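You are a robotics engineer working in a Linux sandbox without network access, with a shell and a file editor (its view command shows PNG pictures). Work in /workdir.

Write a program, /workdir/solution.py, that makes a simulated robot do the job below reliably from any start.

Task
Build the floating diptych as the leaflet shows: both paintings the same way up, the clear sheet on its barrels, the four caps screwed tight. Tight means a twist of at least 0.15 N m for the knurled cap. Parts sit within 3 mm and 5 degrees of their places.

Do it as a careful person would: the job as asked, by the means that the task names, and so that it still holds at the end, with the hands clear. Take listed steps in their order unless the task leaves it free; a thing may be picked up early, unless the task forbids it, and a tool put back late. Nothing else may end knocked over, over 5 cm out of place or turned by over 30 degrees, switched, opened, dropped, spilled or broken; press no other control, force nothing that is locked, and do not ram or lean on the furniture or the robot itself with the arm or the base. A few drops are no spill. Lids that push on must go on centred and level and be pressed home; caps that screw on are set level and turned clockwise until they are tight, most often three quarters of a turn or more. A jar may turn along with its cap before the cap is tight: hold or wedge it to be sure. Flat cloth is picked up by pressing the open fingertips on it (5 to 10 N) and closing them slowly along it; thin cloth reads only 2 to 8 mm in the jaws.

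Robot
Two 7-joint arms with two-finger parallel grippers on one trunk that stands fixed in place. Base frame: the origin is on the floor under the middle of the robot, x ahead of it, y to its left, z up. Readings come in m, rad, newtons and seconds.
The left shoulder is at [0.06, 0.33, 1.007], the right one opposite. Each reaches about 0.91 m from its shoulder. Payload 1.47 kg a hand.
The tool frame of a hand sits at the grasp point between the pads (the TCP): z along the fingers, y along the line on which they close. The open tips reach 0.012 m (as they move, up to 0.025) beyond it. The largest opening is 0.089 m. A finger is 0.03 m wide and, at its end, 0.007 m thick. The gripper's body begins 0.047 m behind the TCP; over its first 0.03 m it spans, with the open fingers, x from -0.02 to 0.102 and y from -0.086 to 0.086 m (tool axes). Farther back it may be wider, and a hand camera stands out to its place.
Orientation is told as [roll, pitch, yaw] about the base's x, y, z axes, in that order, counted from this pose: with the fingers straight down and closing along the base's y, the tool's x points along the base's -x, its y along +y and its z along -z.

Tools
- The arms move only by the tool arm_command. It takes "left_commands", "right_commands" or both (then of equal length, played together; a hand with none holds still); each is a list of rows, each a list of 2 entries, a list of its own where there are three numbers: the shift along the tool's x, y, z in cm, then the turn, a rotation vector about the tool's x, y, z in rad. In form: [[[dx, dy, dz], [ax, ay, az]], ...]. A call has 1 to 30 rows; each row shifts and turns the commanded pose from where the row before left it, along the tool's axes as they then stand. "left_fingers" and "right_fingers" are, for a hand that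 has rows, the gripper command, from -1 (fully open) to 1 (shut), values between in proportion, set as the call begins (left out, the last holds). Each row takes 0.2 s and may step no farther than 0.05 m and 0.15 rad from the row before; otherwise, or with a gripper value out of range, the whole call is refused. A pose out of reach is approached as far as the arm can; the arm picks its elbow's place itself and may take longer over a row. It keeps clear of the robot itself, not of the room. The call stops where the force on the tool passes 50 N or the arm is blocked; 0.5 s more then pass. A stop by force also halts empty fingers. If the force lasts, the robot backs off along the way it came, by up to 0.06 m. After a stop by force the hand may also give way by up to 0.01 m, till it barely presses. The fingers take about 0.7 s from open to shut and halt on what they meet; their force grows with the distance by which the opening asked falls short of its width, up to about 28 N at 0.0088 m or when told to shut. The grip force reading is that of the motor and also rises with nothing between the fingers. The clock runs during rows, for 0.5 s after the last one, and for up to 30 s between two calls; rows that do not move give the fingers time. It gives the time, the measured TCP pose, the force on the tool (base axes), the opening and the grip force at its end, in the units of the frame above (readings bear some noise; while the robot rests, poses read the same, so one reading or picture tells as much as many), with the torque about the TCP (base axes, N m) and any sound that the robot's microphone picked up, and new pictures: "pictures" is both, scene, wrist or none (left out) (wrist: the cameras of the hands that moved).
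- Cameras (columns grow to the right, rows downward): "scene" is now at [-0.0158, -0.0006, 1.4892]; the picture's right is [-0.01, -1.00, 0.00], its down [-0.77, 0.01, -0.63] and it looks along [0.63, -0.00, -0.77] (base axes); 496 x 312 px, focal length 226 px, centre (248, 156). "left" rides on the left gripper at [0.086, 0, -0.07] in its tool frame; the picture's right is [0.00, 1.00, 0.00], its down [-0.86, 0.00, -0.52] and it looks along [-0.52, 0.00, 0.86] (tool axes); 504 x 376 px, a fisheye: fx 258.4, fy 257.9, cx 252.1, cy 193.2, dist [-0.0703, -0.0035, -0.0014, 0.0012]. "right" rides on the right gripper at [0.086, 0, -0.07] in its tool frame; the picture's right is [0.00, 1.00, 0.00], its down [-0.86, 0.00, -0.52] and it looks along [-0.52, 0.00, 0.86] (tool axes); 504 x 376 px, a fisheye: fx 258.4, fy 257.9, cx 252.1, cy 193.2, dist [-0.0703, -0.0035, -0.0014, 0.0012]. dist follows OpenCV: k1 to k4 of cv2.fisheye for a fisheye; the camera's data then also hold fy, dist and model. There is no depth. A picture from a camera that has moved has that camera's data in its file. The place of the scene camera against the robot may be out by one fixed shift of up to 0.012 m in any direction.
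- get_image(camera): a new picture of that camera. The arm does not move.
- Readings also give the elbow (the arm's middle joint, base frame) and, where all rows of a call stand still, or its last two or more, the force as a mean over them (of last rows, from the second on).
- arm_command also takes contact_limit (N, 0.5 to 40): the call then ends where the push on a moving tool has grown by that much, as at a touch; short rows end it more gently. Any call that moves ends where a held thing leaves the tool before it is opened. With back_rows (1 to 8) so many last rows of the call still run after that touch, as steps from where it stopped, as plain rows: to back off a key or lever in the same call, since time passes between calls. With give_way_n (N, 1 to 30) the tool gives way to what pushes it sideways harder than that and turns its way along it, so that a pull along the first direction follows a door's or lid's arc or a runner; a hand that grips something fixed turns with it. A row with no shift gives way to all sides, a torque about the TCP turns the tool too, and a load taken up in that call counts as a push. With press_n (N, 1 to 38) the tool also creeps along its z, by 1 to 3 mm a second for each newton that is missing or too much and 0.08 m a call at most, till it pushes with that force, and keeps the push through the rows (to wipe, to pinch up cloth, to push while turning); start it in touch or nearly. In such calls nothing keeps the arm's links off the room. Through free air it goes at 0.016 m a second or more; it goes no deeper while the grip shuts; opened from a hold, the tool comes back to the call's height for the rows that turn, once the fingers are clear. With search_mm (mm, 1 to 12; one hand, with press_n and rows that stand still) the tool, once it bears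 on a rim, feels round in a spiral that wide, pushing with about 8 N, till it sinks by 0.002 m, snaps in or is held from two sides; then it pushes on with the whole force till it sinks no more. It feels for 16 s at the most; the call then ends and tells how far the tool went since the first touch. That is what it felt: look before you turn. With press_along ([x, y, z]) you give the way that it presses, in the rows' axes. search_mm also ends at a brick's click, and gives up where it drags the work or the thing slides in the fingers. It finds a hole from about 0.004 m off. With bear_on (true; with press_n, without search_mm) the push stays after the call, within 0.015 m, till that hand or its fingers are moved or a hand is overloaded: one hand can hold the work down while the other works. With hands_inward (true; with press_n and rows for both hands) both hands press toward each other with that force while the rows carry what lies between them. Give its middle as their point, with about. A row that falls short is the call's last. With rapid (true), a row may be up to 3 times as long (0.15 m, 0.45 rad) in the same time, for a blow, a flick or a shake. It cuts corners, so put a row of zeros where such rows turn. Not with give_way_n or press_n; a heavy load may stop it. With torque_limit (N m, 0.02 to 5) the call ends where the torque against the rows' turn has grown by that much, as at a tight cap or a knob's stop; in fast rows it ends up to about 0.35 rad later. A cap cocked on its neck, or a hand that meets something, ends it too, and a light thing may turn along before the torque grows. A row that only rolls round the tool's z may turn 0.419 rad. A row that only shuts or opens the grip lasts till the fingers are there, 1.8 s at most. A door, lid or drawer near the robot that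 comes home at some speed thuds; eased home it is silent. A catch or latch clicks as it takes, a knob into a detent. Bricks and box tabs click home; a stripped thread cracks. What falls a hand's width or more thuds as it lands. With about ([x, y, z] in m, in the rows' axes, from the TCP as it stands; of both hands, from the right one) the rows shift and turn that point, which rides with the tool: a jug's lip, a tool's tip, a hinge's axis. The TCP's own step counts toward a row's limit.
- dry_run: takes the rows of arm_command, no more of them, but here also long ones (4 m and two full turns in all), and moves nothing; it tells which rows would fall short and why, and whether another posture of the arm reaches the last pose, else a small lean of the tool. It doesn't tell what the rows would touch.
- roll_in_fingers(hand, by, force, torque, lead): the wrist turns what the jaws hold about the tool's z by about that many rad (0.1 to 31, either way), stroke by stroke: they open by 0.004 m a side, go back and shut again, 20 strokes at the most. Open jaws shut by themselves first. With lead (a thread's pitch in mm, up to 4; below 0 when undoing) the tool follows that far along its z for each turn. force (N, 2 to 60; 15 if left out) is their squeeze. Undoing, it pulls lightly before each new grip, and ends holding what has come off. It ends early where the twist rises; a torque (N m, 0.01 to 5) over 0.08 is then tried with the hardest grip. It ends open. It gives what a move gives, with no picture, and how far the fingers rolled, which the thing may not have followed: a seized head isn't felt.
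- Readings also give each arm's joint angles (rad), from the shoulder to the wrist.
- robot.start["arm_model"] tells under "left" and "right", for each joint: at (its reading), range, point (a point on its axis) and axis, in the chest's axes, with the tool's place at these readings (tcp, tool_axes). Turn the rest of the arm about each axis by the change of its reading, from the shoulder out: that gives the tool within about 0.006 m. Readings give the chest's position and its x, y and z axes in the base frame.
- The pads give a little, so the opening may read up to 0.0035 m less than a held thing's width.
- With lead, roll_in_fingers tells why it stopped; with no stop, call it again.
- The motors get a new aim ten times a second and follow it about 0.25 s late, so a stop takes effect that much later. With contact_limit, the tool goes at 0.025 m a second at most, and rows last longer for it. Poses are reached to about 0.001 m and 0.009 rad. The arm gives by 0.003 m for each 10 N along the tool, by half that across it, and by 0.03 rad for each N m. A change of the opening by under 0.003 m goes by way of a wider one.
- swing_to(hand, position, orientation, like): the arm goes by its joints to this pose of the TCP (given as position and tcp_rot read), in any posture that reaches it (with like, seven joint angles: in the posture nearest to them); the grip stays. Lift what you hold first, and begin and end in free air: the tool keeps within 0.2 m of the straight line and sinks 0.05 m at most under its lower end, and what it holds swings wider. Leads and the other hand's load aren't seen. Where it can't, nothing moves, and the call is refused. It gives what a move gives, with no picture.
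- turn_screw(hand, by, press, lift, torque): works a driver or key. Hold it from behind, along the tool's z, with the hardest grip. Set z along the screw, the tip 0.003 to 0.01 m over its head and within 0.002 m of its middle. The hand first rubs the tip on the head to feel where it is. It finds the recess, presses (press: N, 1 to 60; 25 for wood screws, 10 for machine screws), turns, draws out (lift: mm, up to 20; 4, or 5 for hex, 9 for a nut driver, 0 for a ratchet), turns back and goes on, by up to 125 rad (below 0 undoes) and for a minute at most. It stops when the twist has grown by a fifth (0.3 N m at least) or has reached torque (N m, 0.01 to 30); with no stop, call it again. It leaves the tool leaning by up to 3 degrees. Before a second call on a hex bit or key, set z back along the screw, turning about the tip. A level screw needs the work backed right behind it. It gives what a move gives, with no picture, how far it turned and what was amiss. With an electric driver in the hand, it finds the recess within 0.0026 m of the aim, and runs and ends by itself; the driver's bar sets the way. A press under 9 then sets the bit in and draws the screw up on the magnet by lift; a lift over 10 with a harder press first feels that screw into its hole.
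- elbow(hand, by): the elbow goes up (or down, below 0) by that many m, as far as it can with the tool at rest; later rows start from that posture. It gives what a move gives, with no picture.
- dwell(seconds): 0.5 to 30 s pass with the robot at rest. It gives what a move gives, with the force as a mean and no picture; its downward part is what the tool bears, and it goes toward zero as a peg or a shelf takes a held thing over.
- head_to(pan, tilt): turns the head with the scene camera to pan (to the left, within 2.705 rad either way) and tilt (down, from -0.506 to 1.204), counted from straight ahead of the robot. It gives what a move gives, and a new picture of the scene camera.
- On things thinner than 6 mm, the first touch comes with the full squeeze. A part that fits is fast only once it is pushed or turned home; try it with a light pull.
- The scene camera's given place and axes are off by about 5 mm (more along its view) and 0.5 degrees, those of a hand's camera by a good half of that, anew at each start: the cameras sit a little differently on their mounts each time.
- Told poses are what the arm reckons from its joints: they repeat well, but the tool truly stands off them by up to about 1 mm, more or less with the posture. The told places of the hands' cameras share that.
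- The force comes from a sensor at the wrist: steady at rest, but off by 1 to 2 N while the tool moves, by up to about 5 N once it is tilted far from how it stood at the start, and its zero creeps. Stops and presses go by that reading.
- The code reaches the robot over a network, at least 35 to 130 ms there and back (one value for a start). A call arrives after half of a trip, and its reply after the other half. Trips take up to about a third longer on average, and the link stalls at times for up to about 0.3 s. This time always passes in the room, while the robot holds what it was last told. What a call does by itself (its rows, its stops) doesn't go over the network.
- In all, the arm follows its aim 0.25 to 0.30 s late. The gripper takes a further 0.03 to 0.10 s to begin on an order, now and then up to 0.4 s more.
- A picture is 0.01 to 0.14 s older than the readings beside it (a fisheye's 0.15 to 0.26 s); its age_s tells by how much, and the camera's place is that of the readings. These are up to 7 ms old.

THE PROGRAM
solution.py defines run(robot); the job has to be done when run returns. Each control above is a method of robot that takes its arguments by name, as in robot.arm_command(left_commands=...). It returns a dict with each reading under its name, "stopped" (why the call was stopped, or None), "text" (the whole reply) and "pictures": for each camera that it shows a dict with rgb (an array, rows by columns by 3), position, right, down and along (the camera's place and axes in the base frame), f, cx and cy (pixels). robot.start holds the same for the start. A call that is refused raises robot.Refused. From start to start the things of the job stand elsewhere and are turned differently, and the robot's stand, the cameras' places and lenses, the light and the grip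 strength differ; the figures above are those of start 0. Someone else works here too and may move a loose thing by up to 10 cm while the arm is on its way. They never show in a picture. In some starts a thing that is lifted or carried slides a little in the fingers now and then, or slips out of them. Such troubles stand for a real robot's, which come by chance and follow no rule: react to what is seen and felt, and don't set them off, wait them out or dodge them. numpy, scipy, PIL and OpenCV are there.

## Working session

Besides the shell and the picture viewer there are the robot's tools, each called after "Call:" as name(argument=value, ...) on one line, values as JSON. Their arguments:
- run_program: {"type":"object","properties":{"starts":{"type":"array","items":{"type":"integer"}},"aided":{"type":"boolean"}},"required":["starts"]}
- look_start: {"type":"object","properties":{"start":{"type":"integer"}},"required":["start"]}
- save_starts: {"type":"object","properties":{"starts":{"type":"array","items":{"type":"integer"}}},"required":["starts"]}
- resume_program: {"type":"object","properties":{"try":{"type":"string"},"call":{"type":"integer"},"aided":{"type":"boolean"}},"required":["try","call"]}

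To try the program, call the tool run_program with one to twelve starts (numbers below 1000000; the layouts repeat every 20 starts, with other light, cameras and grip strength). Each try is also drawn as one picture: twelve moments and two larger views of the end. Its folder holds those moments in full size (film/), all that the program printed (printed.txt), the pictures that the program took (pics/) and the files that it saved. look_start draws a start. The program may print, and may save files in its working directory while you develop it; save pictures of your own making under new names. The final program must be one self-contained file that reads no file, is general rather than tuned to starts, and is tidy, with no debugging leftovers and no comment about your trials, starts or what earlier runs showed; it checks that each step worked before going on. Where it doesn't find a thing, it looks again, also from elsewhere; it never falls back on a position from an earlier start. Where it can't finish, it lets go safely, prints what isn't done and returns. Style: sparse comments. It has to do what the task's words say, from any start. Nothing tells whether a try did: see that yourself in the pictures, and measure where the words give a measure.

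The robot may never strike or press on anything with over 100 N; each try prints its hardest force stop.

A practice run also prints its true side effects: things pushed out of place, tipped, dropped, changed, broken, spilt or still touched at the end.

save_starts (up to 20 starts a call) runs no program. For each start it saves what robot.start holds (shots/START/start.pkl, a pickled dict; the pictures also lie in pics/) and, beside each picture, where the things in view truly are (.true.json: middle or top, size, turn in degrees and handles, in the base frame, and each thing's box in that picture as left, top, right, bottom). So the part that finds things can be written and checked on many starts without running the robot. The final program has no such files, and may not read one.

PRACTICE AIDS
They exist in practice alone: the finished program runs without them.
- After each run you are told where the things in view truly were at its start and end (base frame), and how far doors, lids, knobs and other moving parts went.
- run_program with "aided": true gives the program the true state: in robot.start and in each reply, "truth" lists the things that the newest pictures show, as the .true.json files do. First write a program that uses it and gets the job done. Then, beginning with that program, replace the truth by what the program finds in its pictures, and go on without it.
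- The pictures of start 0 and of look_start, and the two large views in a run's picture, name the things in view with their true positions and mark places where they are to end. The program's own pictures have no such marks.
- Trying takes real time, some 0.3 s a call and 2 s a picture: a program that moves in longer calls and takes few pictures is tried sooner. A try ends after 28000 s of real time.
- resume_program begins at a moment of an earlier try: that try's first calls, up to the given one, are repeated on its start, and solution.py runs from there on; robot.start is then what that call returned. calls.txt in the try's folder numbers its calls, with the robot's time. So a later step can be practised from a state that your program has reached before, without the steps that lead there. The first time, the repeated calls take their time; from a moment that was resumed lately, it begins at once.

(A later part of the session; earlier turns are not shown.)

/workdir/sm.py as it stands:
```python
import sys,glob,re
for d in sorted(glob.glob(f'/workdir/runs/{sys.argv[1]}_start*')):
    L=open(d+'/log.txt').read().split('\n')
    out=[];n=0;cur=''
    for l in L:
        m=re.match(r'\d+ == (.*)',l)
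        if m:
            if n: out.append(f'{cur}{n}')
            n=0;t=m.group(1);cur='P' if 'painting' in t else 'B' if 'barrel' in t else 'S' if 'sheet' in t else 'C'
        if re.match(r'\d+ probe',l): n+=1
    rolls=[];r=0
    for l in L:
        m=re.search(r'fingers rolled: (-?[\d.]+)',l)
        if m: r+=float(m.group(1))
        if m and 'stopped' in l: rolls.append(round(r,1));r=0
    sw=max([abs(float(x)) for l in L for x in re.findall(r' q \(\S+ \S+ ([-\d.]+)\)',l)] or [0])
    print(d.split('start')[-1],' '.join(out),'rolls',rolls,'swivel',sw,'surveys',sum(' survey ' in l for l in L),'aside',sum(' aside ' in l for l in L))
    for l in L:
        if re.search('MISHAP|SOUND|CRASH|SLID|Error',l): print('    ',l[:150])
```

Call:
run_program(starts=[110,111,112,113,114,115,116,117,118,119])

```text
start 110: the program ran to its end; ended at 990 s after 341 calls; force stops 0; side effects: none; picture: runs/023_start110/film.png
truly, at the start (base frame, m): summer painting middle [0.526, -0.07, 0.756], turned 18.0 degrees; evening painting middle [0.617, -0.395, 0.747], turned 77.0 degrees; clear cover sheet middle [0.575, 0.42, 0.796], turned -90.0 degrees; spacer barrel middle [0.774, -0.245, 0.751], turned 49.0 degrees; spacer barrel middle [0.516, -0.363, 0.751], turned -160.0 degrees; spacer barrel middle [0.451, -0.05, 0.76], turned 138.0 degrees; spacer barrel middle [0.82, -0.133, 0.751], turned 90.0 degrees; knurled cap middle [0.444, -0.371, 0.747], turned 70.0 degrees; knurled cap middle [0.555, -0.272, 0.756], turned -117.0 degrees; knurled cap middle [0.393, -0.214, 0.756], turned 40.0 degrees; knurled cap middle [0.409, -0.101, 0.756], turned -162.0 degrees; blue work board middle [0.555, 0.12, 0.767], turned -90.0 degrees; walnut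 plaque middle [0.585, 0.12, 0.774], turned -90.0 degrees; diptych leaflet middle [0.866, 0.135, 0.873], turned -81.0 degrees
truly, at the end (base frame, m): summer painting middle [0.584, 0.158, 0.77], turned -90.0 degrees; evening painting middle [0.583, 0.084, 0.77], turned -91.0 degrees; clear cover sheet middle [0.584, 0.122, 0.791], turned -90.0 degrees; spacer barrel middle [0.523, 0.212, 0.778], turned 73.0 degrees; spacer barrel middle [0.644, 0.212, 0.778], turned -131.0 degrees; spacer barrel middle [0.643, 0.032, 0.778], turned 152.0 degrees; spacer barrel middle [0.522, 0.032, 0.778], turned 119.0 degrees; knurled cap middle [0.523, 0.032, 0.8], turned 65.0 degrees; knurled cap middle [0.524, 0.212, 0.8], turned -107.0 degrees; knurled cap middle [0.644, 0.211, 0.8], turned 22.0 degrees; knurled cap middle [0.643, 0.031, 0.8], turned 164.0 degrees
The diptych is built.

start 111: the program ran to its end; ended at 896 s after 324 calls; force stops 0; side effects: none; picture: runs/023_start111/film.png
truly, at the start (base frame, m): summer painting middle [0.413, -0.068, 0.756], turned -92.0 degrees; evening painting middle [0.614, -0.146, 0.756], turned -148.0 degrees; clear cover sheet middle [0.575, 0.42, 0.796], turned -90.0 degrees; spacer barrel middle [0.545, -0.047, 0.76], turned -57.0 degrees; spacer barrel middle [0.411, -0.124, 0.76], turned -103.0 degrees; spacer barrel middle [0.57, -0.4, 0.751], turned -11.0 degrees; spacer barrel middle [0.435, 0.024, 0.76], turned 72.0 degrees; knurled cap middle [0.535, -0.219, 0.756], turned -39.0 degrees; knurled cap middle [0.529, -0.162, 0.756], turned -38.0 degrees; knurled cap middle [0.382, -0.185, 0.752], turned 164.0 degrees; knurled cap middle [0.514, -0.38, 0.747], turned 156.0 degrees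; blue work board middle [0.555, 0.12, 0.767], turned -90.0 degrees; walnut plaque middle [0.585, 0.12, 0.774], turned -90.0 degrees
truly, at the end (base frame, m): summer painting middle [0.585, 0.159, 0.77], turned -90.0 degrees; evening painting middle [0.586, 0.085, 0.77], turned -90.0 degrees; clear cover sheet middle [0.585, 0.123, 0.791], turned -90.0 degrees; spacer barrel middle [0.525, 0.212, 0.778], turned -63.0 degrees; spacer barrel middle [0.525, 0.033, 0.778], turned -60.0 degrees; spacer barrel middle [0.646, 0.033, 0.778], turned 37.0 degrees; spacer barrel middle [0.645, 0.213, 0.778], turned 75.0 degrees; knurled cap middle [0.644, 0.212, 0.8], turned -57.0 degrees; knurled cap middle [0.645, 0.032, 0.8], turned -58.0 degrees; knurled cap middle [0.525, 0.032, 0.8], turned -155.0 degrees; knurled cap middle [0.524, 0.212, 0.8], turned 168.0 degrees
The diptych is built.

start 112: the program ran to its end; ended at 961 s after 321 calls; force stops 0; side effects: none; picture: runs/023_start112/film.png
truly, at the start (base frame, m): summer painting middle [0.436, -0.06, 0.756], turned 104.0 degrees; evening painting middle [0.393, 0.052, 0.756], turned -165.0 degrees; clear cover sheet middle [0.575, 0.42, 0.796], turned -90.0 degrees; spacer barrel middle [0.414, -0.362, 0.751], turned -40.0 degrees; spacer barrel middle [0.534, -0.332, 0.749], turned -1.0 degrees; spacer barrel middle [0.625, -0.317, 0.76], turned 59.0 degrees; spacer barrel middle [0.635, -0.197, 0.76], turned -56.0 degrees; knurled cap middle [0.513, -0.148, 0.756], turned 111.0 degrees; knurled cap middle [0.673, -0.31, 0.756], turned -171.0 degrees; knurled cap middle [0.593, -0.201, 0.756], turned 97.0 degrees; knurled cap middle [0.364, -0.128, 0.747], turned -19.0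 degrees; walnut plaque middle [0.585, 0.12, 0.774], turned -90.0 degrees; blue work board middle [0.555, 0.12, 0.767], turned -90.0 degrees; diptych leaflet middle [0.857, 0.044, 0.873], turned -94.0 degrees
truly, at the end (base frame, m): summer painting middle [0.584, 0.157, 0.77], turned -90.0 degrees; evening painting middle [0.583, 0.083, 0.77], turned -90.0 degrees; clear cover sheet middle [0.583, 0.12, 0.791], turned -91.0 degrees; spacer barrel middle [0.522, 0.03, 0.778], turned 139.0 degrees; spacer barrel middle [0.643, 0.029, 0.778], turned 102.0 degrees; spacer barrel middle [0.524, 0.209, 0.778], turned -12.0 degrees; knurled cap middle [0.523, 0.03, 0.8], turned 123.0 degrees; knurled cap middle [0.524, 0.21, 0.8], turned -124.0 degrees; knurled cap middle [0.643, 0.029, 0.8], turned 79.0 degrees; knurled cap middle [0.644, 0.209, 0.8], turned -36.0 degrees
The diptych is built.

start 113: the program ran to its end; ended at 842 s after 311 calls; force stops 0; side effects: none; picture: runs/023_start113/film.png
truly, at the start (base frame, m): summer painting middle [0.696, -0.257, 0.753], turned -99.0 degrees; evening painting middle [0.411, -0.445, 0.752], turned 91.0 degrees; clear cover sheet middle [0.525, 0.32, 0.796], turned -90.0 degrees; spacer barrel middle [0.643, -0.346, 0.76], turned 58.0 degrees; spacer barrel middle [0.418, 0.026, 0.76], turned 17.0 degrees; spacer barrel middle [0.63, -0.463, 0.751], turned 134.0 degrees; spacer barrel middle [0.464, -0.256, 0.76], turned -66.0 degrees; knurled cap middle [0.759, -0.335, 0.747], turned -169.0 degrees; knurled cap middle [0.37, -0.122, 0.756], turned 33.0 degrees; knurled cap middle [0.345, -0.34, 0.756], turned -60.0 degrees; knurled cap middle [0.81, -0.369, 0.747], turned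 -47.0 degrees; blue work board middle [0.505, 0.02, 0.767], turned -90.0 degrees; walnut plaque middle [0.535, 0.02, 0.774], turned -90.0 degrees; diptych leaflet middle [0.786, 0.077, 0.873], turned -89.0 degrees
truly, at the end (base frame, m): summer painting middle [0.534, 0.056, 0.77], turned -90.0 degrees; evening painting middle [0.534, -0.018, 0.77], turned -90.0 degrees; clear cover sheet middle [0.534, 0.02, 0.791], turned -90.0 degrees; spacer barrel middle [0.594, 0.11, 0.778], turned 118.0 degrees; spacer barrel middle [0.474, -0.07, 0.778], turned 31.0 degrees; spacer barrel middle [0.474, 0.11, 0.778], turned -151.0 degrees; spacer barrel middle [0.594, -0.07, 0.778], turned -51.0 degrees; knurled cap middle [0.594, -0.071, 0.8], turned -127.0 degrees; knurled cap middle [0.594, 0.109, 0.8], turned 15.0 degrees; knurled cap middle [0.474, 0.109, 0.8], turned -47.0 degrees; knurled cap middle [0.474, -0.071, 0.8], turned -15.0 degrees
The diptych is built.

start 114: the program ran to its end; ended at 811 s after 286 calls; force stops 0; side effects: none; picture: runs/023_start114/film.png
truly, at the start (base frame, m): summer painting middle [0.4, -0.117, 0.756], turned -111.0 degrees; evening painting middle [0.394, 0.022, 0.756], turned -96.0 degrees; clear cover sheet middle [0.525, 0.37, 0.796], turned -90.0 degrees; spacer barrel middle [0.47, -0.336, 0.76], turned 13.0 degrees; spacer barrel middle [0.714, -0.281, 0.751], turned -137.0 degrees; spacer barrel middle [0.641, -0.02, 0.76], turned -90.0 degrees; spacer barrel middle [0.432, -0.207, 0.76], turned -72.0 degrees; knurled cap middle [0.36, -0.203, 0.756], turned -60.0 degrees; knurled cap middle [0.335, -0.256, 0.754], turned 4.0 degrees; knurled cap middle [0.599, -0.171, 0.756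], turned -162.0 degrees; knurled cap middle [0.401, -0.328, 0.756], turned -65.0 degrees; blue work board middle [0.505, 0.07, 0.767], turned -90.0 degrees; walnut plaque middle [0.535, 0.07, 0.774], turned -90.0 degrees
truly, at the end (base frame, m): summer painting middle [0.535, 0.107, 0.77], turned -90.0 degrees; evening painting middle [0.535, 0.033, 0.77], turned -89.0 degrees; clear cover sheet middle [0.535, 0.07, 0.791], turned -89.0 degrees; spacer barrel middle [0.595, -0.02, 0.778], turned 43.0 degrees; spacer barrel middle [0.475, 0.159, 0.778], turned -47.0 degrees; spacer barrel middle [0.475, -0.021, 0.778], turned 122.0 degrees; spacer barrel middle [0.594, 0.161, 0.778], turned -12.0 degrees; knurled cap middle [0.595, -0.019, 0.8], turned -64.0 degrees; knurled cap middle [0.475, -0.02, 0.8], turned 24.0 degrees; knurled cap middle [0.474, 0.16, 0.8], turned 165.0 degrees; knurled cap middle [0.594, 0.161, 0.8], turned -53.0 degrees
The diptych is built.

start 115: the program ran to its end; ended at 866 s after 297 calls; force stops 0; side effects: none; picture: runs/023_start115/film.png
truly, at the start (base frame, m): summer painting middle [0.279, -0.05, 0.756], turned 17.0 degrees; evening painting middle [0.278, 0.115, 0.756], turned -107.0 degrees; clear cover sheet middle [0.425, 0.42, 0.796], turned -90.0 degrees; spacer barrel middle [0.653, -0.131, 0.751], turned -102.0 degrees; spacer barrel middle [0.212, -0.186, 0.751], turned 116.0 degrees; spacer barrel middle [0.545, 0.009, 0.76], turned 154.0 degrees; spacer barrel middle [0.312, 0.033, 0.76], turned 110.0 degrees; knurled cap middle [0.559, -0.315, 0.756], turned 113.0 degrees; knurled cap middle [0.28, -0.303, 0.756], turned -13.0 degrees; knurled cap middle [0.383, -0.314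, 0.756], turned -112.0 degrees; knurled cap middle [0.451, -0.079, 0.756], turned 124.0 degrees; walnut plaque middle [0.435, 0.12, 0.774], turned -90.0 degrees; blue work board middle [0.405, 0.12, 0.767], turned -90.0 degrees; diptych leaflet middle [0.711, 0.179, 0.873], turned -97.0 degrees
truly, at the end (base frame, m): summer painting middle [0.433, 0.158, 0.77], turned -90.0 degrees; evening painting middle [0.432, 0.084, 0.77], turned -90.0 degrees; clear cover sheet middle [0.433, 0.122, 0.791], turned -91.0 degrees; spacer barrel middle [0.493, 0.211, 0.778], turned -71.0 degrees; spacer barrel middle [0.491, 0.03, 0.778], turned 147.0 degrees; spacer barrel middle [0.372, 0.033, 0.778], turned 35.0 degrees; spacer barrel middle [0.374, 0.212, 0.778], turned 155.0 degrees; knurled cap middle [0.492, 0.031, 0.8], turned 135.0 degrees; knurled cap middle [0.372, 0.032, 0.8], turned 27.0 degrees; knurled cap middle [0.374, 0.212, 0.8], turned -71.0 degrees; knurled cap middle [0.494, 0.211, 0.8], turned 121.0 degrees
The diptych is built.

start 116: the program ran to its end; ended at 815 s after 293 calls; force stops 0; side effects: none; picture: runs/023_start116/film.png
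truly, at the start (base frame, m): summer painting middle [0.411, -0.188, 0.756], turned 61.0 degrees; evening painting middle [0.568, -0.465, 0.756], turned 63.0 degrees; clear cover sheet middle [0.575, 0.27, 0.796], turned -90.0 degrees; spacer barrel middle [0.594, -0.267, 0.76], turned -99.0 degrees; spacer barrel middle [0.443, -0.446, 0.76], turned -85.0 degrees; spacer barrel middle [0.527, -0.358, 0.76], turned 65.0 degrees; spacer barrel middle [0.485, -0.356, 0.76], turned 117.0 degrees; knurled cap middle [0.53, -0.231, 0.756], turned 160.0 degrees; knurled cap middle [0.823, -0.431, 0.747], turned 10.0 degrees; knurled cap middle [0.666, -0.323, 0.756], turned -23.0 degrees; knurled cap middle [0.674, -0.256, 0.756], turned 157.0 degrees; blue work board middle [0.555, -0.03, 0.767], turned -90.0 degrees; walnut plaque middle [0.585, -0.03, 0.774], turned -90.0 degrees
truly, at the end (base frame, m): summer painting middle [0.584, 0.008, 0.77], turned -90.0 degrees; evening painting middle [0.584, -0.066, 0.77], turned -90.0 degrees; clear cover sheet middle [0.584, -0.03, 0.791], turned -90.0 degrees; spacer barrel middle [0.525, -0.12, 0.778], turned -84.0 degrees; spacer barrel middle [0.645, -0.118, 0.778], turned -41.0 degrees; spacer barrel middle [0.643, 0.062, 0.778], turned 96.0 degrees; spacer barrel middle [0.523, 0.06, 0.778], turned 179.0 degrees; knurled cap middle [0.645, -0.119, 0.8], turned 174.0 degrees; knurled cap middle [0.525, -0.12, 0.8], turned 40.0 degrees; knurled cap middle [0.643, 0.061, 0.8], turned -39.0 degrees; knurled cap middle [0.523, 0.06, 0.8], turned 157.0 degrees
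The diptych is built.

start 117: the program ran to its end; ended at 843 s after 301 calls; force stops 0; side effects: none; picture: runs/023_start117/film.png
truly, at the start (base frame, m): summer painting middle [0.337, -0.327, 0.756], turned 175.0 degrees; evening painting middle [0.509, -0.423, 0.756], turned 80.0 degrees; clear cover sheet middle [0.525, 0.32, 0.796], turned -90.0 degrees; spacer barrel middle [0.757, -0.344, 0.751], turned 103.0 degrees; spacer barrel middle [0.646, -0.272, 0.76], turned -29.0 degrees; spacer barrel middle [0.35, -0.149, 0.76], turned 119.0 degrees; spacer barrel middle [0.391, -0.2, 0.76], turned 157.0 degrees; knurled cap middle [0.343, -0.093, 0.756], turned -142.0 degrees; knurled cap middle [0.411, -0.114, 0.756], turned -112.0 degrees; knurled cap middle [0.602, -0.344, 0.756], turned -175.0 degrees; knurled cap middle [0.56, -0.205, 0.756], turned 92.0 degrees; blue work board middle [0.505, 0.02, 0.767], turned -90.0 degrees; walnut plaque middle [0.535, 0.02, 0.774], turned -90.0 degrees; diptych leaflet middle [0.813, -0.037, 0.873], turned -81.0 degrees
truly, at the end (base frame, m): summer painting middle [0.534, 0.057, 0.77], turned -91.0 degrees; evening painting middle [0.533, -0.017, 0.77], turned -91.0 degrees; clear cover sheet middle [0.534, 0.02, 0.791], turned -90.0 degrees; spacer barrel middle [0.472, -0.068, 0.778], turned 176.0 degrees; spacer barrel middle [0.592, -0.07, 0.778], turned -14.0 degrees; spacer barrel middle [0.595, 0.11, 0.778], turned 104.0 degrees; spacer barrel middle [0.475, 0.111, 0.778], turned -174.0 degrees; knurled cap middle [0.475, 0.111, 0.8], turned -147.0 degrees; knurled cap middle [0.595, 0.109, 0.8], turned -102.0 degrees; knurled cap middle [0.592, -0.071, 0.8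], turned -170.0 degrees; knurled cap middle [0.472, -0.069, 0.8], turned 103.0 degrees
The diptych is built.

start 118: the program ran to its end; ended at 850 s after 289 calls; force stops 0; side effects: none; picture: runs/023_start118/film.png
truly, at the start (base frame, m): summer painting middle [0.381, 0.039, 0.756], turned 98.0 degrees; evening painting middle [0.596, -0.098, 0.756], turned 0.0 degrees; clear cover sheet middle [0.525, 0.42, 0.796], turned -90.0 degrees; spacer barrel middle [0.584, -0.202, 0.76], turned -61.0 degrees; spacer barrel middle [0.668, -0.302, 0.76], turned 3.0 degrees; spacer barrel middle [0.648, -0.17, 0.76], turned 73.0 degrees; spacer barrel middle [0.438, -0.231, 0.76], turned 114.0 degrees; knurled cap middle [0.605, -0.301, 0.756], turned 35.0 degrees; knurled cap middle [0.354, -0.096, 0.756], turned -170.0 degrees; knurled cap middle [0.518, -0.294, 0.756], turned 143.0 degrees; knurled cap middle [0.45, -0.306, 0.756], turned 12.0 degrees; walnut plaque middle [0.535, 0.12, 0.774], turned -90.0 degrees; blue work board middle [0.505, 0.12, 0.767], turned -90.0 degrees; diptych leaflet middle [0.793, 0.132, 0.873], turned -89.0 degrees
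truly, at the end (base frame, m): summer painting middle [0.534, 0.154, 0.77], turned -90.0 degrees; evening painting middle [0.534, 0.08, 0.77], turned -90.0 degrees; clear cover sheet middle [0.534, 0.118, 0.791], turned -90.0 degrees; spacer barrel middle [0.595, 0.207, 0.778], turned -31.0 degrees; spacer barrel middle [0.475, 0.208, 0.778], turned 46.0 degrees; spacer barrel middle [0.474, 0.027, 0.778], turned 103.0 degrees; spacer barrel middle [0.593, 0.028, 0.778], turned 113.0 degrees; knurled cap middle [0.474, 0.028, 0.8], turned 47.0 degrees; knurled cap middle [0.594, 0.208, 0.8], turned -173.0 degrees; knurled cap middle [0.474, 0.208, 0.8], turned 126.0 degrees; knurled cap middle [0.594, 0.028, 0.8], turned 41.0 degrees
The diptych is built.

start 119: the program ran to its end; ended at 899 s after 336 calls; force stops 0; side effects: none; picture: runs/023_start119/film.png
truly, at the start (base frame, m): summer painting middle [0.422, -0.11, 0.756], turned 113.0 degrees; evening painting middle [0.662, -0.18, 0.756], turned -122.0 degrees; clear cover sheet middle [0.575, 0.32, 0.796], turned -90.0 degrees; spacer barrel middle [0.455, 0.017, 0.76], turned -37.0 degrees; spacer barrel middle [0.688, -0.342, 0.76], turned 175.0 degrees; spacer barrel middle [0.689, 0.031, 0.76], turned -79.0 degrees; spacer barrel middle [0.361, -0.173, 0.749], turned -96.0 degrees; knurled cap middle [0.771, -0.293, 0.747], turned -27.0 degrees; knurled cap middle [0.384, -0.229, 0.753], turned 87.0 degrees; knurled cap middle [0.57, -0.289, 0.756], turned 32.0 degrees; knurled cap middle [0.552, -0.427, 0.753], turned 25.0 degrees; blue work board middle [0.555, 0.02, 0.767], turned -90.0 degrees; walnut plaque middle [0.585, 0.02, 0.774], turned -90.0 degrees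; diptych leaflet middle [0.867, 0.016, 0.873], turned -87.0 degrees
truly, at the end (base frame, m): summer painting middle [0.583, 0.06, 0.77], turned -90.0 degrees; evening painting middle [0.583, -0.014, 0.77], turned -90.0 degrees; clear cover sheet middle [0.583, 0.022, 0.791], turned -90.0 degrees; spacer barrel middle [0.524, 0.113, 0.778], turned -82.0 degrees; spacer barrel middle [0.643, 0.113, 0.778], turned -170.0 degrees; spacer barrel middle [0.643, -0.067, 0.778], turned -48.0 degrees; spacer barrel middle [0.522, -0.067, 0.778], turned 104.0 degrees; knurled cap middle [0.643, -0.067, 0.8], turned -31.0 degrees; knurled cap middle [0.523, -0.067, 0.8], turned 38.0 degrees; knurled cap middle [0.643, 0.113, 0.8], turned 46.0 degrees; knurled cap middle [0.523, 0.113, 0.8], turned 136.0 degrees
The diptych is built.
```

```bash
cd /workdir && cp -r src src_v7 && python sm.py 023 | head -80 && wc -l src/*.py
```

```text
110 P1 P2 B1 B1 B1 B2 S1 C6 C1 C1 rolls [18.9, 0.0, 19.1, 0.0, 21.5, 0.0, 19.4, 0.0] swivel 1.44 surveys 3 aside 0
     60 SLID
     226 SLID
111 P1 P1 B5 B1 B2 B3 S1 C2 C1 C1 rolls [18.9, 0.0, 19.1, 0.0, 19.1, 0.0, 19.1, 0.0] swivel 0.54 surveys 1 aside 1
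     111 MISHAP setting a barrel stopped in row 19 (right hand): the held thing left the tool; the commanded pose is now the measured one
     205 SLID
112 P1 P4 B4 B1 B3 B4 S1 C2 C1 C1 rolls [20.5, 0.9, 19.1, 1.5, 19.6, 0.0, 19.1, 1.5] swivel 2.68 surveys 1 aside 1
     210 SLID
113 P4 P2 B1 B1 B1 B3 S1 C1 C1 C1 rolls [19.6, 0.0, 18.9, 0.0, 18.9, 0.0, 18.9, 0.0] swivel 0.67 surveys 1 aside 0
     73 SLID
     255 MISHAP screwing a cap on stopped in row 11 (right hand): the held thing left the tool; the commanded pose is now the measured one
114 P1 P1 B1 B3 B1 B2 S1 C1 C1 C1 rolls [19.1, 0.0, 18.9, 0.0, 19.5, 0.0, 18.9, 0.0] swivel 0.64 surveys 1 aside 1
115 P4 P2 B3 B1 B1 B2 S3 C1 C1 C1 rolls [18.9, 0.0, 19.1, 0.0, 18.9, 0.0, 18.9, 0.0] swivel 2.04 surveys 2 aside 0
116 P1 P1 B1 B1 B1 B1 S1 C1 C1 C1 rolls [19.2, 0.0, 18.9, 0.0, 18.9, 0.0, 18.9, 0.0] swivel 0.57 surveys 1 aside 0
117 P2 P2 B1 B1 B1 B1 S1 C1 C1 C1 rolls [19.1, 0.0, 20.5, 0.0, 18.9, 0.0, 19.3, 0.0] swivel 0.62 surveys 1 aside 0
     220 MISHAP screwing a cap on the fingers missed the cap
118 P3 P2 B1 B2 B1 B1 S2 C1 C1 C1 rolls [19.1, 0.0, 19.1, 0.0, 19.1, 0.0, 19.1, 0.0] swivel 0.62 surveys 1 aside 0
     62 SLID
     182 MISHAP screwing a cap on the fingers missed the cap
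119 P1 P1 B1 B1 B1 B1 S1 C1 C1 C1 rolls [18.9, 0.0, 19.4, 0.0, 18.7, 0.0, 19.1, 0.0] swivel 2.75 surveys 1 aside 3
     65 MISHAP setting the summer painting the fingers met something on the way down
   183 src/10_head.py
   238 src/20_view.py
   193 src/30_shapes.py
   229 src/40_scene.py
   214 src/50_arm.py
   590 src/60_job.py
   199 src/70_sheet.py
    41 src/base0.py
   103 src/base1.py
    28 src/cam.py
    79 src/debug.py
  2097 total
```

```bash
cd /workdir && cat src/10_head.py src/20_view.py
```

```text
"""Builds the floating diptych: paintings, spacer barrels, clear sheet, knurled caps.

Poses come from fitting the things' outlines to pictures of the hand cameras, whose mounts
are first calibrated on the plaque. One hand fetches each small part; both carry the sheet.
"""
import copy
import functools
import itertools
import math
from dataclasses import dataclass, replace
from typing import Callable

import cv2
import numpy as np
from scipy.ndimage import gaussian_filter, gaussian_filter1d, maximum_filter
from scipy.spatial.transform import Rotation

cv2.setNumThreads(1)

PI = math.pi
EX, EY, EZ = np.eye(3)

# The kit, in metres. Boxes are given by half sizes; the plaque's x points to the paintings' skies.
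KIT = {"summer": 1, "evening": 1, "barrel": 4, "cap": 4}
PLAQUE = np.array([0.080, 0.110, 0.009])
BEVEL = 0.001
POCKET = np.array([0.046, 0.029, 0.002])
POCKET_Y = {"summer": 0.037, "evening": -0.037}
STUDS = [np.array([x, y, 0.0]) for x in (0.06, -0.06) for y in (0.09, -0.09)]
STUD_R, STUD_HEIGHT = 0.0025, 0.033
CANVAS = np.array([0.045, 0.028, 0.0075])
BORDER = 0.002
SHEET = np.array([0.080, 0.110, 0.002])
SHEET_HEIGHT = 0.024
SHEET_RIM = np.array([0.001, 0.001, 0.0002])
BOARD = np.array([0.165, 0.440, 0.0045])
BARREL_R, BARREL_BORE, BARREL_H = 0.0095, 0.0033, 0.022
CAP_R, CAP_H = 0.0125, 0.014
THREAD_LENGTH, THREAD_LEAD_MM = 0.003, 0.8
LEAFLET_HALF_WIDTH, LEAFLET_HEIGHT, LEAFLET_DEPTH, LEAFLET_LEAN = 0.21, 0.265, 0.195, 0.48
TABLE_GUESS = 0.74

HAND_CAMERA = np.array([0.086, 0.0, -0.07])
FULL_OPENING = 0.0889
CRUISE, CARRY, HOVER = 0.07, 0.035, 0.058
LIGHT_SQUEEZE, SQUEEZE = 0.0045, 0.008
TIGHT, PROOF = 0.22, 0.19
BITE = 0.018
NOTCH = (BITE + 2 * SHEET[2]) / math.sqrt(2)


class Mishap(Exception):
    """A step went wrong and can be tried again."""


class Stuck(Exception):
    """The job can't be finished."""


# ---------------------------------------------------------------- geometry

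def rot(vector):
    return cv2.Rodrigues(np.asarray(vector, float))[0]


def rotvec(matrix):
    return Rotation.from_matrix(matrix).as_rotvec()


def norm(v):
    return np.linalg.norm(v, axis=-1)


def unit(v):
    return v / (norm(v)[..., None] + 1e-12)


def wrap(angle):
    return (angle + PI) % (2 * PI) - PI


def heading(v):
    return math.atan2(v[1], v[0])


def apart(a, b):
    return math.hypot(a[0] - b[0], a[1] - b[1])


def corners(half):
    return np.array(list(itertools.product((-1, 1), repeat=3))) * half


def turn_between(a, b):
    """The shortest rotation vector from one unit vector to another."""
    return unit(np.cross(a, b)) * math.acos(np.clip(a @ b, -1, 1))


def yaws(middle, count, step):
    return [rot(EZ * (middle + k * step)) for k in range(-count, count + 1)]


def tool_axes(facing, pitch=0.0):
    """Fingers down and the camera toward facing; pitch raises the camera's side."""
    return rot(EZ * facing) @ rot(-EY * pitch) @ np.diag([1.0, -1.0, -1.0])


@dataclass
class Pose:
    p: np.ndarray
    R: np.ndarray

    @staticmethod
    def flat(p, yaw=0.0):
        return Pose(np.array(p, float), rot(EZ * yaw))

    def __matmul__(self, other):
        return Pose(self.at(other.p), self.R @ other.R)

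    def at(self, local):
        return self.p + np.asarray(local) @ self.R.T

    def local(self, points):
        return (np.asarray(points) - self.p) @ self.R

    def inverse(self):
        return Pose(-self.p @ self.R, self.R.T)

    def moved(self, shift):
        return Pose(self.p + shift, self.R)

    def levelled(self):
        return Pose(self.p, rot(turn_between(self.R[:, 2], EZ)) @ self.R)

    def toward(self, other, share):
        return Pose(self.p + share * (other.p - self.p), self.R @ rot(share * rotvec(self.R.T @ other.R)))

    def angle_to(self, other):
        return float(norm(rotvec(self.R.T @ other.R)))

    @property
    def yaw(self):
        return heading(self.R[:, 0])

    @property
    def tilt(self):
        return math.acos(min(1.0, abs(self.R[2, 2])))


def solid(pose, half, round_=False):
    """A box, or a cylinder along z, as a function that gives the distance of points from it."""
    def distance(points):
        q = np.abs(pose.local(points))
        beyond = np.stack([norm(q[..., :2]), q[..., 2]], -1) - half[1:] if round_ else q - half
        return norm(np.maximum(beyond, 0)) + np.minimum(beyond.max(-1), 0)
    return distance


def fingertip(width):
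    """How far the fingertips reach beyond the TCP at this opening."""
    return float(np.interp(width, [0, 0.012, 0.025, 0.04, 0.056, 0.07, 0.089],
                           [0.0245, 0.0254, 0.0254, 0.0245, 0.022, 0.0189, 0.0124]))


def finger_blocks(width):
    """The fingers and their links as (low, high) corners in tool axes."""
    tip, half = fingertip(width), width / 2
    return [(np.minimum(a, b), np.maximum(a, b)) for s in (-1, 1) for a, b in (
        ([-0.015, s * half, tip - 0.012], [0.015, s * (half + 0.0075), tip]),
        ([-0.016, s * half, tip - 0.05], [0.016, s * (half + 0.011), tip - 0.012]),
        ([-0.018, s * half, tip - 0.07], [0.018, s * (half + 0.026), tip - 0.042]),
        ([-0.018, s * half, -0.085], [0.018, s * (half + 0.046), tip - 0.06]))]


@functools.lru_cache(maxsize=None)
def hand_points(*widths):
    """Points that fill the hand, with its fingers at these openings, in tool axes."""
    blocks = [(low, high, 0.012 if high[2] > -0.02 else 0.025) for w in widths for low, high in finger_blocks(w)]
    blocks += [([-0.022, -0.046, -0.15], [0.04, 0.046, -0.047], 0.035),
               ([0.04, -0.025, -0.105], [0.104, 0.025, -0.047], 0.025),
               ([-0.042, -0.042, -0.30], [0.042, 0.042, -0.12], 0.045)]
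    return np.array([point for low, high, step in blocks for point in itertools.product(
        *(np.linspace(a, b, math.ceil((b - a) / step) + 1) for a, b in zip(low, high)))])


# ---------------------------------------------------------------- pictures

class View:
    """A picture with its camera. The mount is the camera's true offset from its told pose."""

    def __init__(self, picture, mount=None, tool=None, width=None):
        self.image = picture["rgb"].astype(np.float32)
        u, _, vt = np.linalg.svd(np.array([picture[k] for k in ("right", "down", "along")], float).T)
        self.told = Pose(np.array(picture["position"], float) if tool is None else tool.at(HAND_CAMERA), u @ vt)
        self.focal = np.array([picture["f"], picture.get("fy", picture["f"])])
        self.centre = np.array([picture["cx"], picture["cy"]]) - 0.5
        self.dist = picture.get("dist")
        self.tool, self.width = tool, width
        self.set_mount(np.zeros(6) if mount is None else mount)
        self.clear = np.ones(self.image.shape[:2], np.uint8)
        if tool is not None:
            self.hide_hand()
        self.clear[[0, -1], :] = self.clear[:, [0, -1]] = 0

    def set_mount(self, mount):
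        self.eye = self.told @ Pose(mount[:3], rot(mount[3:]))

    def hide_hand(self):
        rows, columns = np.indices(self.clear.shape)
        self.clear[np.hypot(columns - self.centre[0], rows - self.centre[1]) > 0.99 * self.focal[0]] = 0
        self.clear[int(self.centre[1] + 0.53 * self.focal[1]):] = 0
        for low, high in finger_blocks(self.width):
            self.hide(self.tool.at((low + high) / 2 + corners((high - low) / 2)))

    def hide(self, points):
        """Leaves out the part of the picture that the hull of these points covers."""
        hull = cv2.convexHull(np.clip(self.project(points), -2000, 2000).round().astype(np.int32))
        cv2.fillConvexPoly(self.clear, hull, 0)

    def without(self, hulls):
        view = copy.copy(self)
        view.clear = self.clear.copy()
        for points in hulls:
            view.hide(points)
        return view

    def project(self, points):
        q = self.eye.local(points)
        if self.dist is None:
            return q[..., :2] / np.maximum(q[..., 2:], 1e-3) * self.focal + self.centre
        radius = np.hypot(q[..., 0], q[..., 1]) + 1e-12
        angle = np.minimum(np.arctan2(radius, q[..., 2]), 1.6)
        bent = angle * np.polyval([*self.dist[::-1], 1], angle ** 2)
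        return q[..., :2] * (bent / radius)[..., None] * self.focal + self.centre

    def slide(self, point, z):
        """The point at height z that lies on the same line of sight."""
        ray = np.asarray(point) - self.eye.p
        return self.eye.p + ray * (z - self.eye.p[2]) / ray[..., 2:]

    def sample(self, uv):
        """Colours at these pixel places (an array of rows), and whether each is unhidden."""
        uv = uv.astype(np.float32)
        return (cv2.remap(self.image, uv, None, cv2.INTER_LINEAR),
                cv2.remap(self.clear, uv, None, cv2.INTER_NEAREST) > 0)

    def laid_flat(self, middle, half_count, step):
        """The picture on the level plane through middle; rows run along x and columns along y."""
        x, y = (np.arange(-n, n + 1) * step for n in half_count)
        uv = self.project(middle + np.stack(np.broadcast_arrays(x[:, None], y, 0.0), -1))
        colours, clear = self.sample(cv2.resize(uv, None, fx=2, fy=2))
        clear = cv2.erode(clear.astype(np.float32), np.ones((5, 5)))[::2, ::2]
        return cv2.resize(colours, uv.shape[1::-1], interpolation=cv2.INTER_AREA), clear


# ---------------------------------------------------------------- fitting outlines

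LIGHT = np.array([0.3, 0.5, 0.2])
WARM = np.array([1.0, 0.0, -1.0])
GOLD = np.array([0.5, 0.5, -1.0])
GREEN = np.array([-0.6, 1.4, -0.6])


def edge(points, along, outward, tint):
    """Outline samples: place, direction, the side on which the tint falls off, and the tint."""
    return np.stack(np.broadcast_arrays(points, along, outward, tint), 1)


def sides(half):
    """A rectangle's sides as (outward normal, its distance, direction, half length)."""
    return [(s * n, half[i], t, half[1 - i]) for i, (n, t) in enumerate(((EX, EY), (EY, EX))) for s in (-1, 1)]


def line(middle, along, half, outward, tint, spacing):
    steps = np.linspace(-half, half, max(2, round(2 * half / spacing) + 1))
    return edge(middle + steps[:, None] * along, along, outward, tint)


def ring(centre, radius, tint, count, dark_inside=False):
    angle = np.arange(count) * 2 * PI / count
    out = np.stack([np.cos(angle), np.sin(angle), 0 * angle], 1)
    return edge(centre + radius * out, np.cross(EZ, out), -out if dark_inside else out, tint)


def turned_outline(eye, profile, tint, count):
    """The silhouette of a round part, from the (radius, height) corners of its profile."""
    sight = unit(eye)
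    u = unit(np.cross(sight, EZ + [1e-3, 2e-3, 0]))
    angle = np.arange(72) * PI / 36
    out = np.stack([np.cos(angle), np.sin(angle), 0 * angle], 1)
    rims = np.concatenate([radius * out + height * EZ for radius, height in profile])
    flat = (rims - eye) @ np.stack([u, np.cross(sight, u)], 1) / ((eye - rims) @ sight)[:, None]
    order = cv2.convexHull((flat * 1e3).astype(np.float32), returnPoints=False).ravel()
    order = np.r_[order, order[0]]
    run = np.r_[0, np.cumsum(norm(np.diff(flat[order], axis=0)))]
    points = np.stack([np.interp(np.arange(count) * run[-1] / count, run, c) for c in rims[order].T], 1)
    along = np.roll(points, -1, 0) - np.roll(points, 1, 0)
    return [edge(points, unit(along), unit(points), tint)]


@dataclass
class Fit:
    pose: Pose
    share: float
    count: int
    error: np.ndarray
    mount: np.ndarray = None

    def good(self, share=0.6, count=12):
        return self.share >= share and self.count >= count

    def support(self):
        return self.share * self.count


def find_edges(view, pose, outline, reach):
    """Looks across each outline sample for the strongest edge within reach pixels."""
    samples = np.concatenate(outline(pose.local(view.eye.p)))
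    local, tint = samples[:, 0], samples[:, 3]
    uv = view.project(pose.at(local))
    along = unit(view.project(pose.at(local + 1e-4 * samples[:, 1])) - uv)
    normal = along[:, ::-1] * [1, -1]
    normal *= np.sign(((view.project(pose.at(local + 1e-4 * samples[:, 2])) - uv) * normal).sum(1))[:, None]
    steps = np.arange(-reach - 2, reach + 2.01, 0.5)
    across = uv[:, None] + steps[:, None] * normal[:, None]
    colours, clear = zip(*(view.sample(across + k * along[:, None]) for k in (-1, 0, 1)))
    colours, clear = np.mean(colours, 0), clear[1]
    slope = -gaussian_filter1d(colours, 1.5, axis=1, order=1, mode="nearest") * 2
    fall = (slope * tint[:, None]).sum(-1) / (colours.mean((1, 2))[:, None] + 25)
    peak = np.zeros_like(clear)
    peak[:, 1:-1] = (fall[:, 1:-1] >= fall[:, :-2]) & (fall[:, 1:-1] > fall[:, 2:])
    merit = np.minimum(fall, 0.12) * np.exp(-0.5 * (steps / reach) ** 2) * (peak & clear & (np.abs(steps) <= reach))
    rows, best = np.arange(len(uv)), np.clip(np.argmax(merit, 1), 1, len(steps) - 2)
    before, at, after = (fall[rows, best + k] for k in (-1, 0, 1))
    offset = steps[best] + 0.25 * (before - after) / np.minimum(before - 2 * at + after, -1e-9)
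    weight = np.clip((at - 0.008) / 0.03, 0, 1) * (merit[rows, best] > 0)
    usable = clear[:, np.abs(steps) <= 2.5].all(1)
    found = uv + np.clip(offset, -reach, reach)[:, None] * normal
    return local[usable], normal[usable], found[usable], weight[usable]


def fit(views, outline, start, spread, reaches=(6, 3, 2), axes=np.eye(3), mount=None, blur=0.25):
    """Fits a pose to the pictures, within the spread (shift, then turn) about the start.

    With a mount given, the camera's mount is fitted as well. A last unknown takes up the
    blur that widens bright shapes.
    """
    prior = np.r_[spread, blur, [0.005] * 3 + [0.01] * 3 if mount is not None else []]
    x, pose = np.zeros(len(prior)), start
    weight = residual = np.zeros(0)
    normal_matrix = np.diag(prior ** -2)
    for reach in reaches:
        seen = [find_edges(view, pose, outline, reach) for view in views]
        if sum(len(s[0]) for s in seen) < 4:
            return Fit(start, 0.0, 0, prior[:6], mount)
        for _ in range(4):
            rows, residual = [], []
            for view, (local, normal, found, _) in zip(views, seen):
                points = pose.at(local)
                uv = view.project(points)
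                g = np.stack([((view.project(points + 1e-5 * e) - uv) * normal).sum(1) for e in np.eye(3)], 1) / 1e-5
                row = [g @ axes, np.cross(points - pose.p, g) @ axes, np.ones((len(g), 1))]
                if mount is not None:
                    row += [-g @ view.eye.R, -np.cross(points - view.eye.p, g) @ view.eye.R]
                rows.append(np.hstack(row))
                residual.append(((found - uv) * normal).sum(1) - x[6])
            jacobian, residual = np.vstack(rows), np.concatenate(residual)
            weight = np.concatenate([s[3] for s in seen])
            robust = weight / (1 + (residual / (0.22 * reach)) ** 2) / 0.5 ** 2
            normal_matrix = jacobian.T @ (jacobian * robust[:, None]) + np.diag(prior ** -2)
            x += np.linalg.solve(normal_matrix, jacobian.T @ (robust * residual) - x / prior ** 2)
            pose = Pose(start.p + axes @ x[:3], rot(axes @ x[3:6]) @ start.R)
            if mount is not None:
                for view in views:
                    view.set_mount(mount + x[7:])
    agree = (np.abs(residual) < 0.9) & (weight > 0.15)
    error = np.sqrt(np.diag(np.linalg.inv(normal_matrix)))[:6]
    return Fit(pose, float(agree.mean()), int(agree.sum()), error, None if mount is None else mount + x[7:])


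def level_spread(shift, height, turn):
    return [shift, shift, height, 1e-5, 1e-5, turn]


def search(view, outline, middle, half, step, turns, count=1, least=0.15, top=0.0):
    """Slides an outline over the picture, laid flat at top over middle; gives (score, pose) pairs."""
    shapes, level = [], middle + EZ * top
    for turn in turns:
        pose = Pose(middle, turn)
        samples = np.concatenate(outline(pose.local(view.eye.p)))
        points = pose.at(samples[:, 0])
        flat = view.slide(points, level[2])
        along, outward = (view.slide(points + 1e-4 * samples[:, k] @ pose.R.T, level[2]) - flat for k in (1, 2))
        normal = np.cross(along, EZ)
        normal *= np.sign((normal * outward).sum(1))[:, None]
        sector = np.round(np.arctan2(normal[:, 1], normal[:, 0]) * 8 / PI).astype(int) % 16
        shapes.append((np.round((flat - middle)[:, :2] / step).astype(int), sector, samples[:, 3]))
    margin = np.max([np.abs(offsets).max(0) for offsets, _, _ in shapes], 0)
    inner = np.round(np.broadcast_to(half, 2) / step).astype(int)
    colours, clear = view.laid_flat(level, inner + margin, step)
    slopes = np.stack(np.gradient(colours, axis=(0, 1)), 2) / (colours.mean(-1) + 25)[..., None, None]
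    slopes *= clear[..., None, None]
    responses, size = {}, 2 * inner + 1
    best, best_turn = np.full(size, -1.0, np.float32), np.zeros(size, int)
    for index, shape in enumerate(shapes):
        total, seen = np.zeros((2, *size), np.float32)
        for offset, sector, tint in zip(*shape):
            key = sector, tuple(tint)
            if key not in responses:
                fall = -(slopes[:, :, 0] * math.cos(sector * PI / 8) + slopes[:, :, 1] * math.sin(sector * PI / 8))
                fall = fall @ tint
                responses[key] = (fall / (np.abs(fall) + 0.03)).astype(np.float32)
            window = tuple(slice(a, a + n) for a, n in zip(offset + margin, size))
            total += responses[key][window]
            seen += clear[window]
        score = total / np.maximum(seen, 0.7 * len(shape[0]))
        best_turn[score > best] = index
        best = np.maximum(best, score)
    tops = np.argwhere((best >= maximum_filter(best, int(margin.min()) | 1)) & (best > least))
    tops = sorted(map(tuple, tops), key=lambda at: -best[at])[:count]
    return [(float(best[at]), Pose(middle + np.r_[(at - inner) * step, 0], turns[best_turn[at]])) for at in tops]
```

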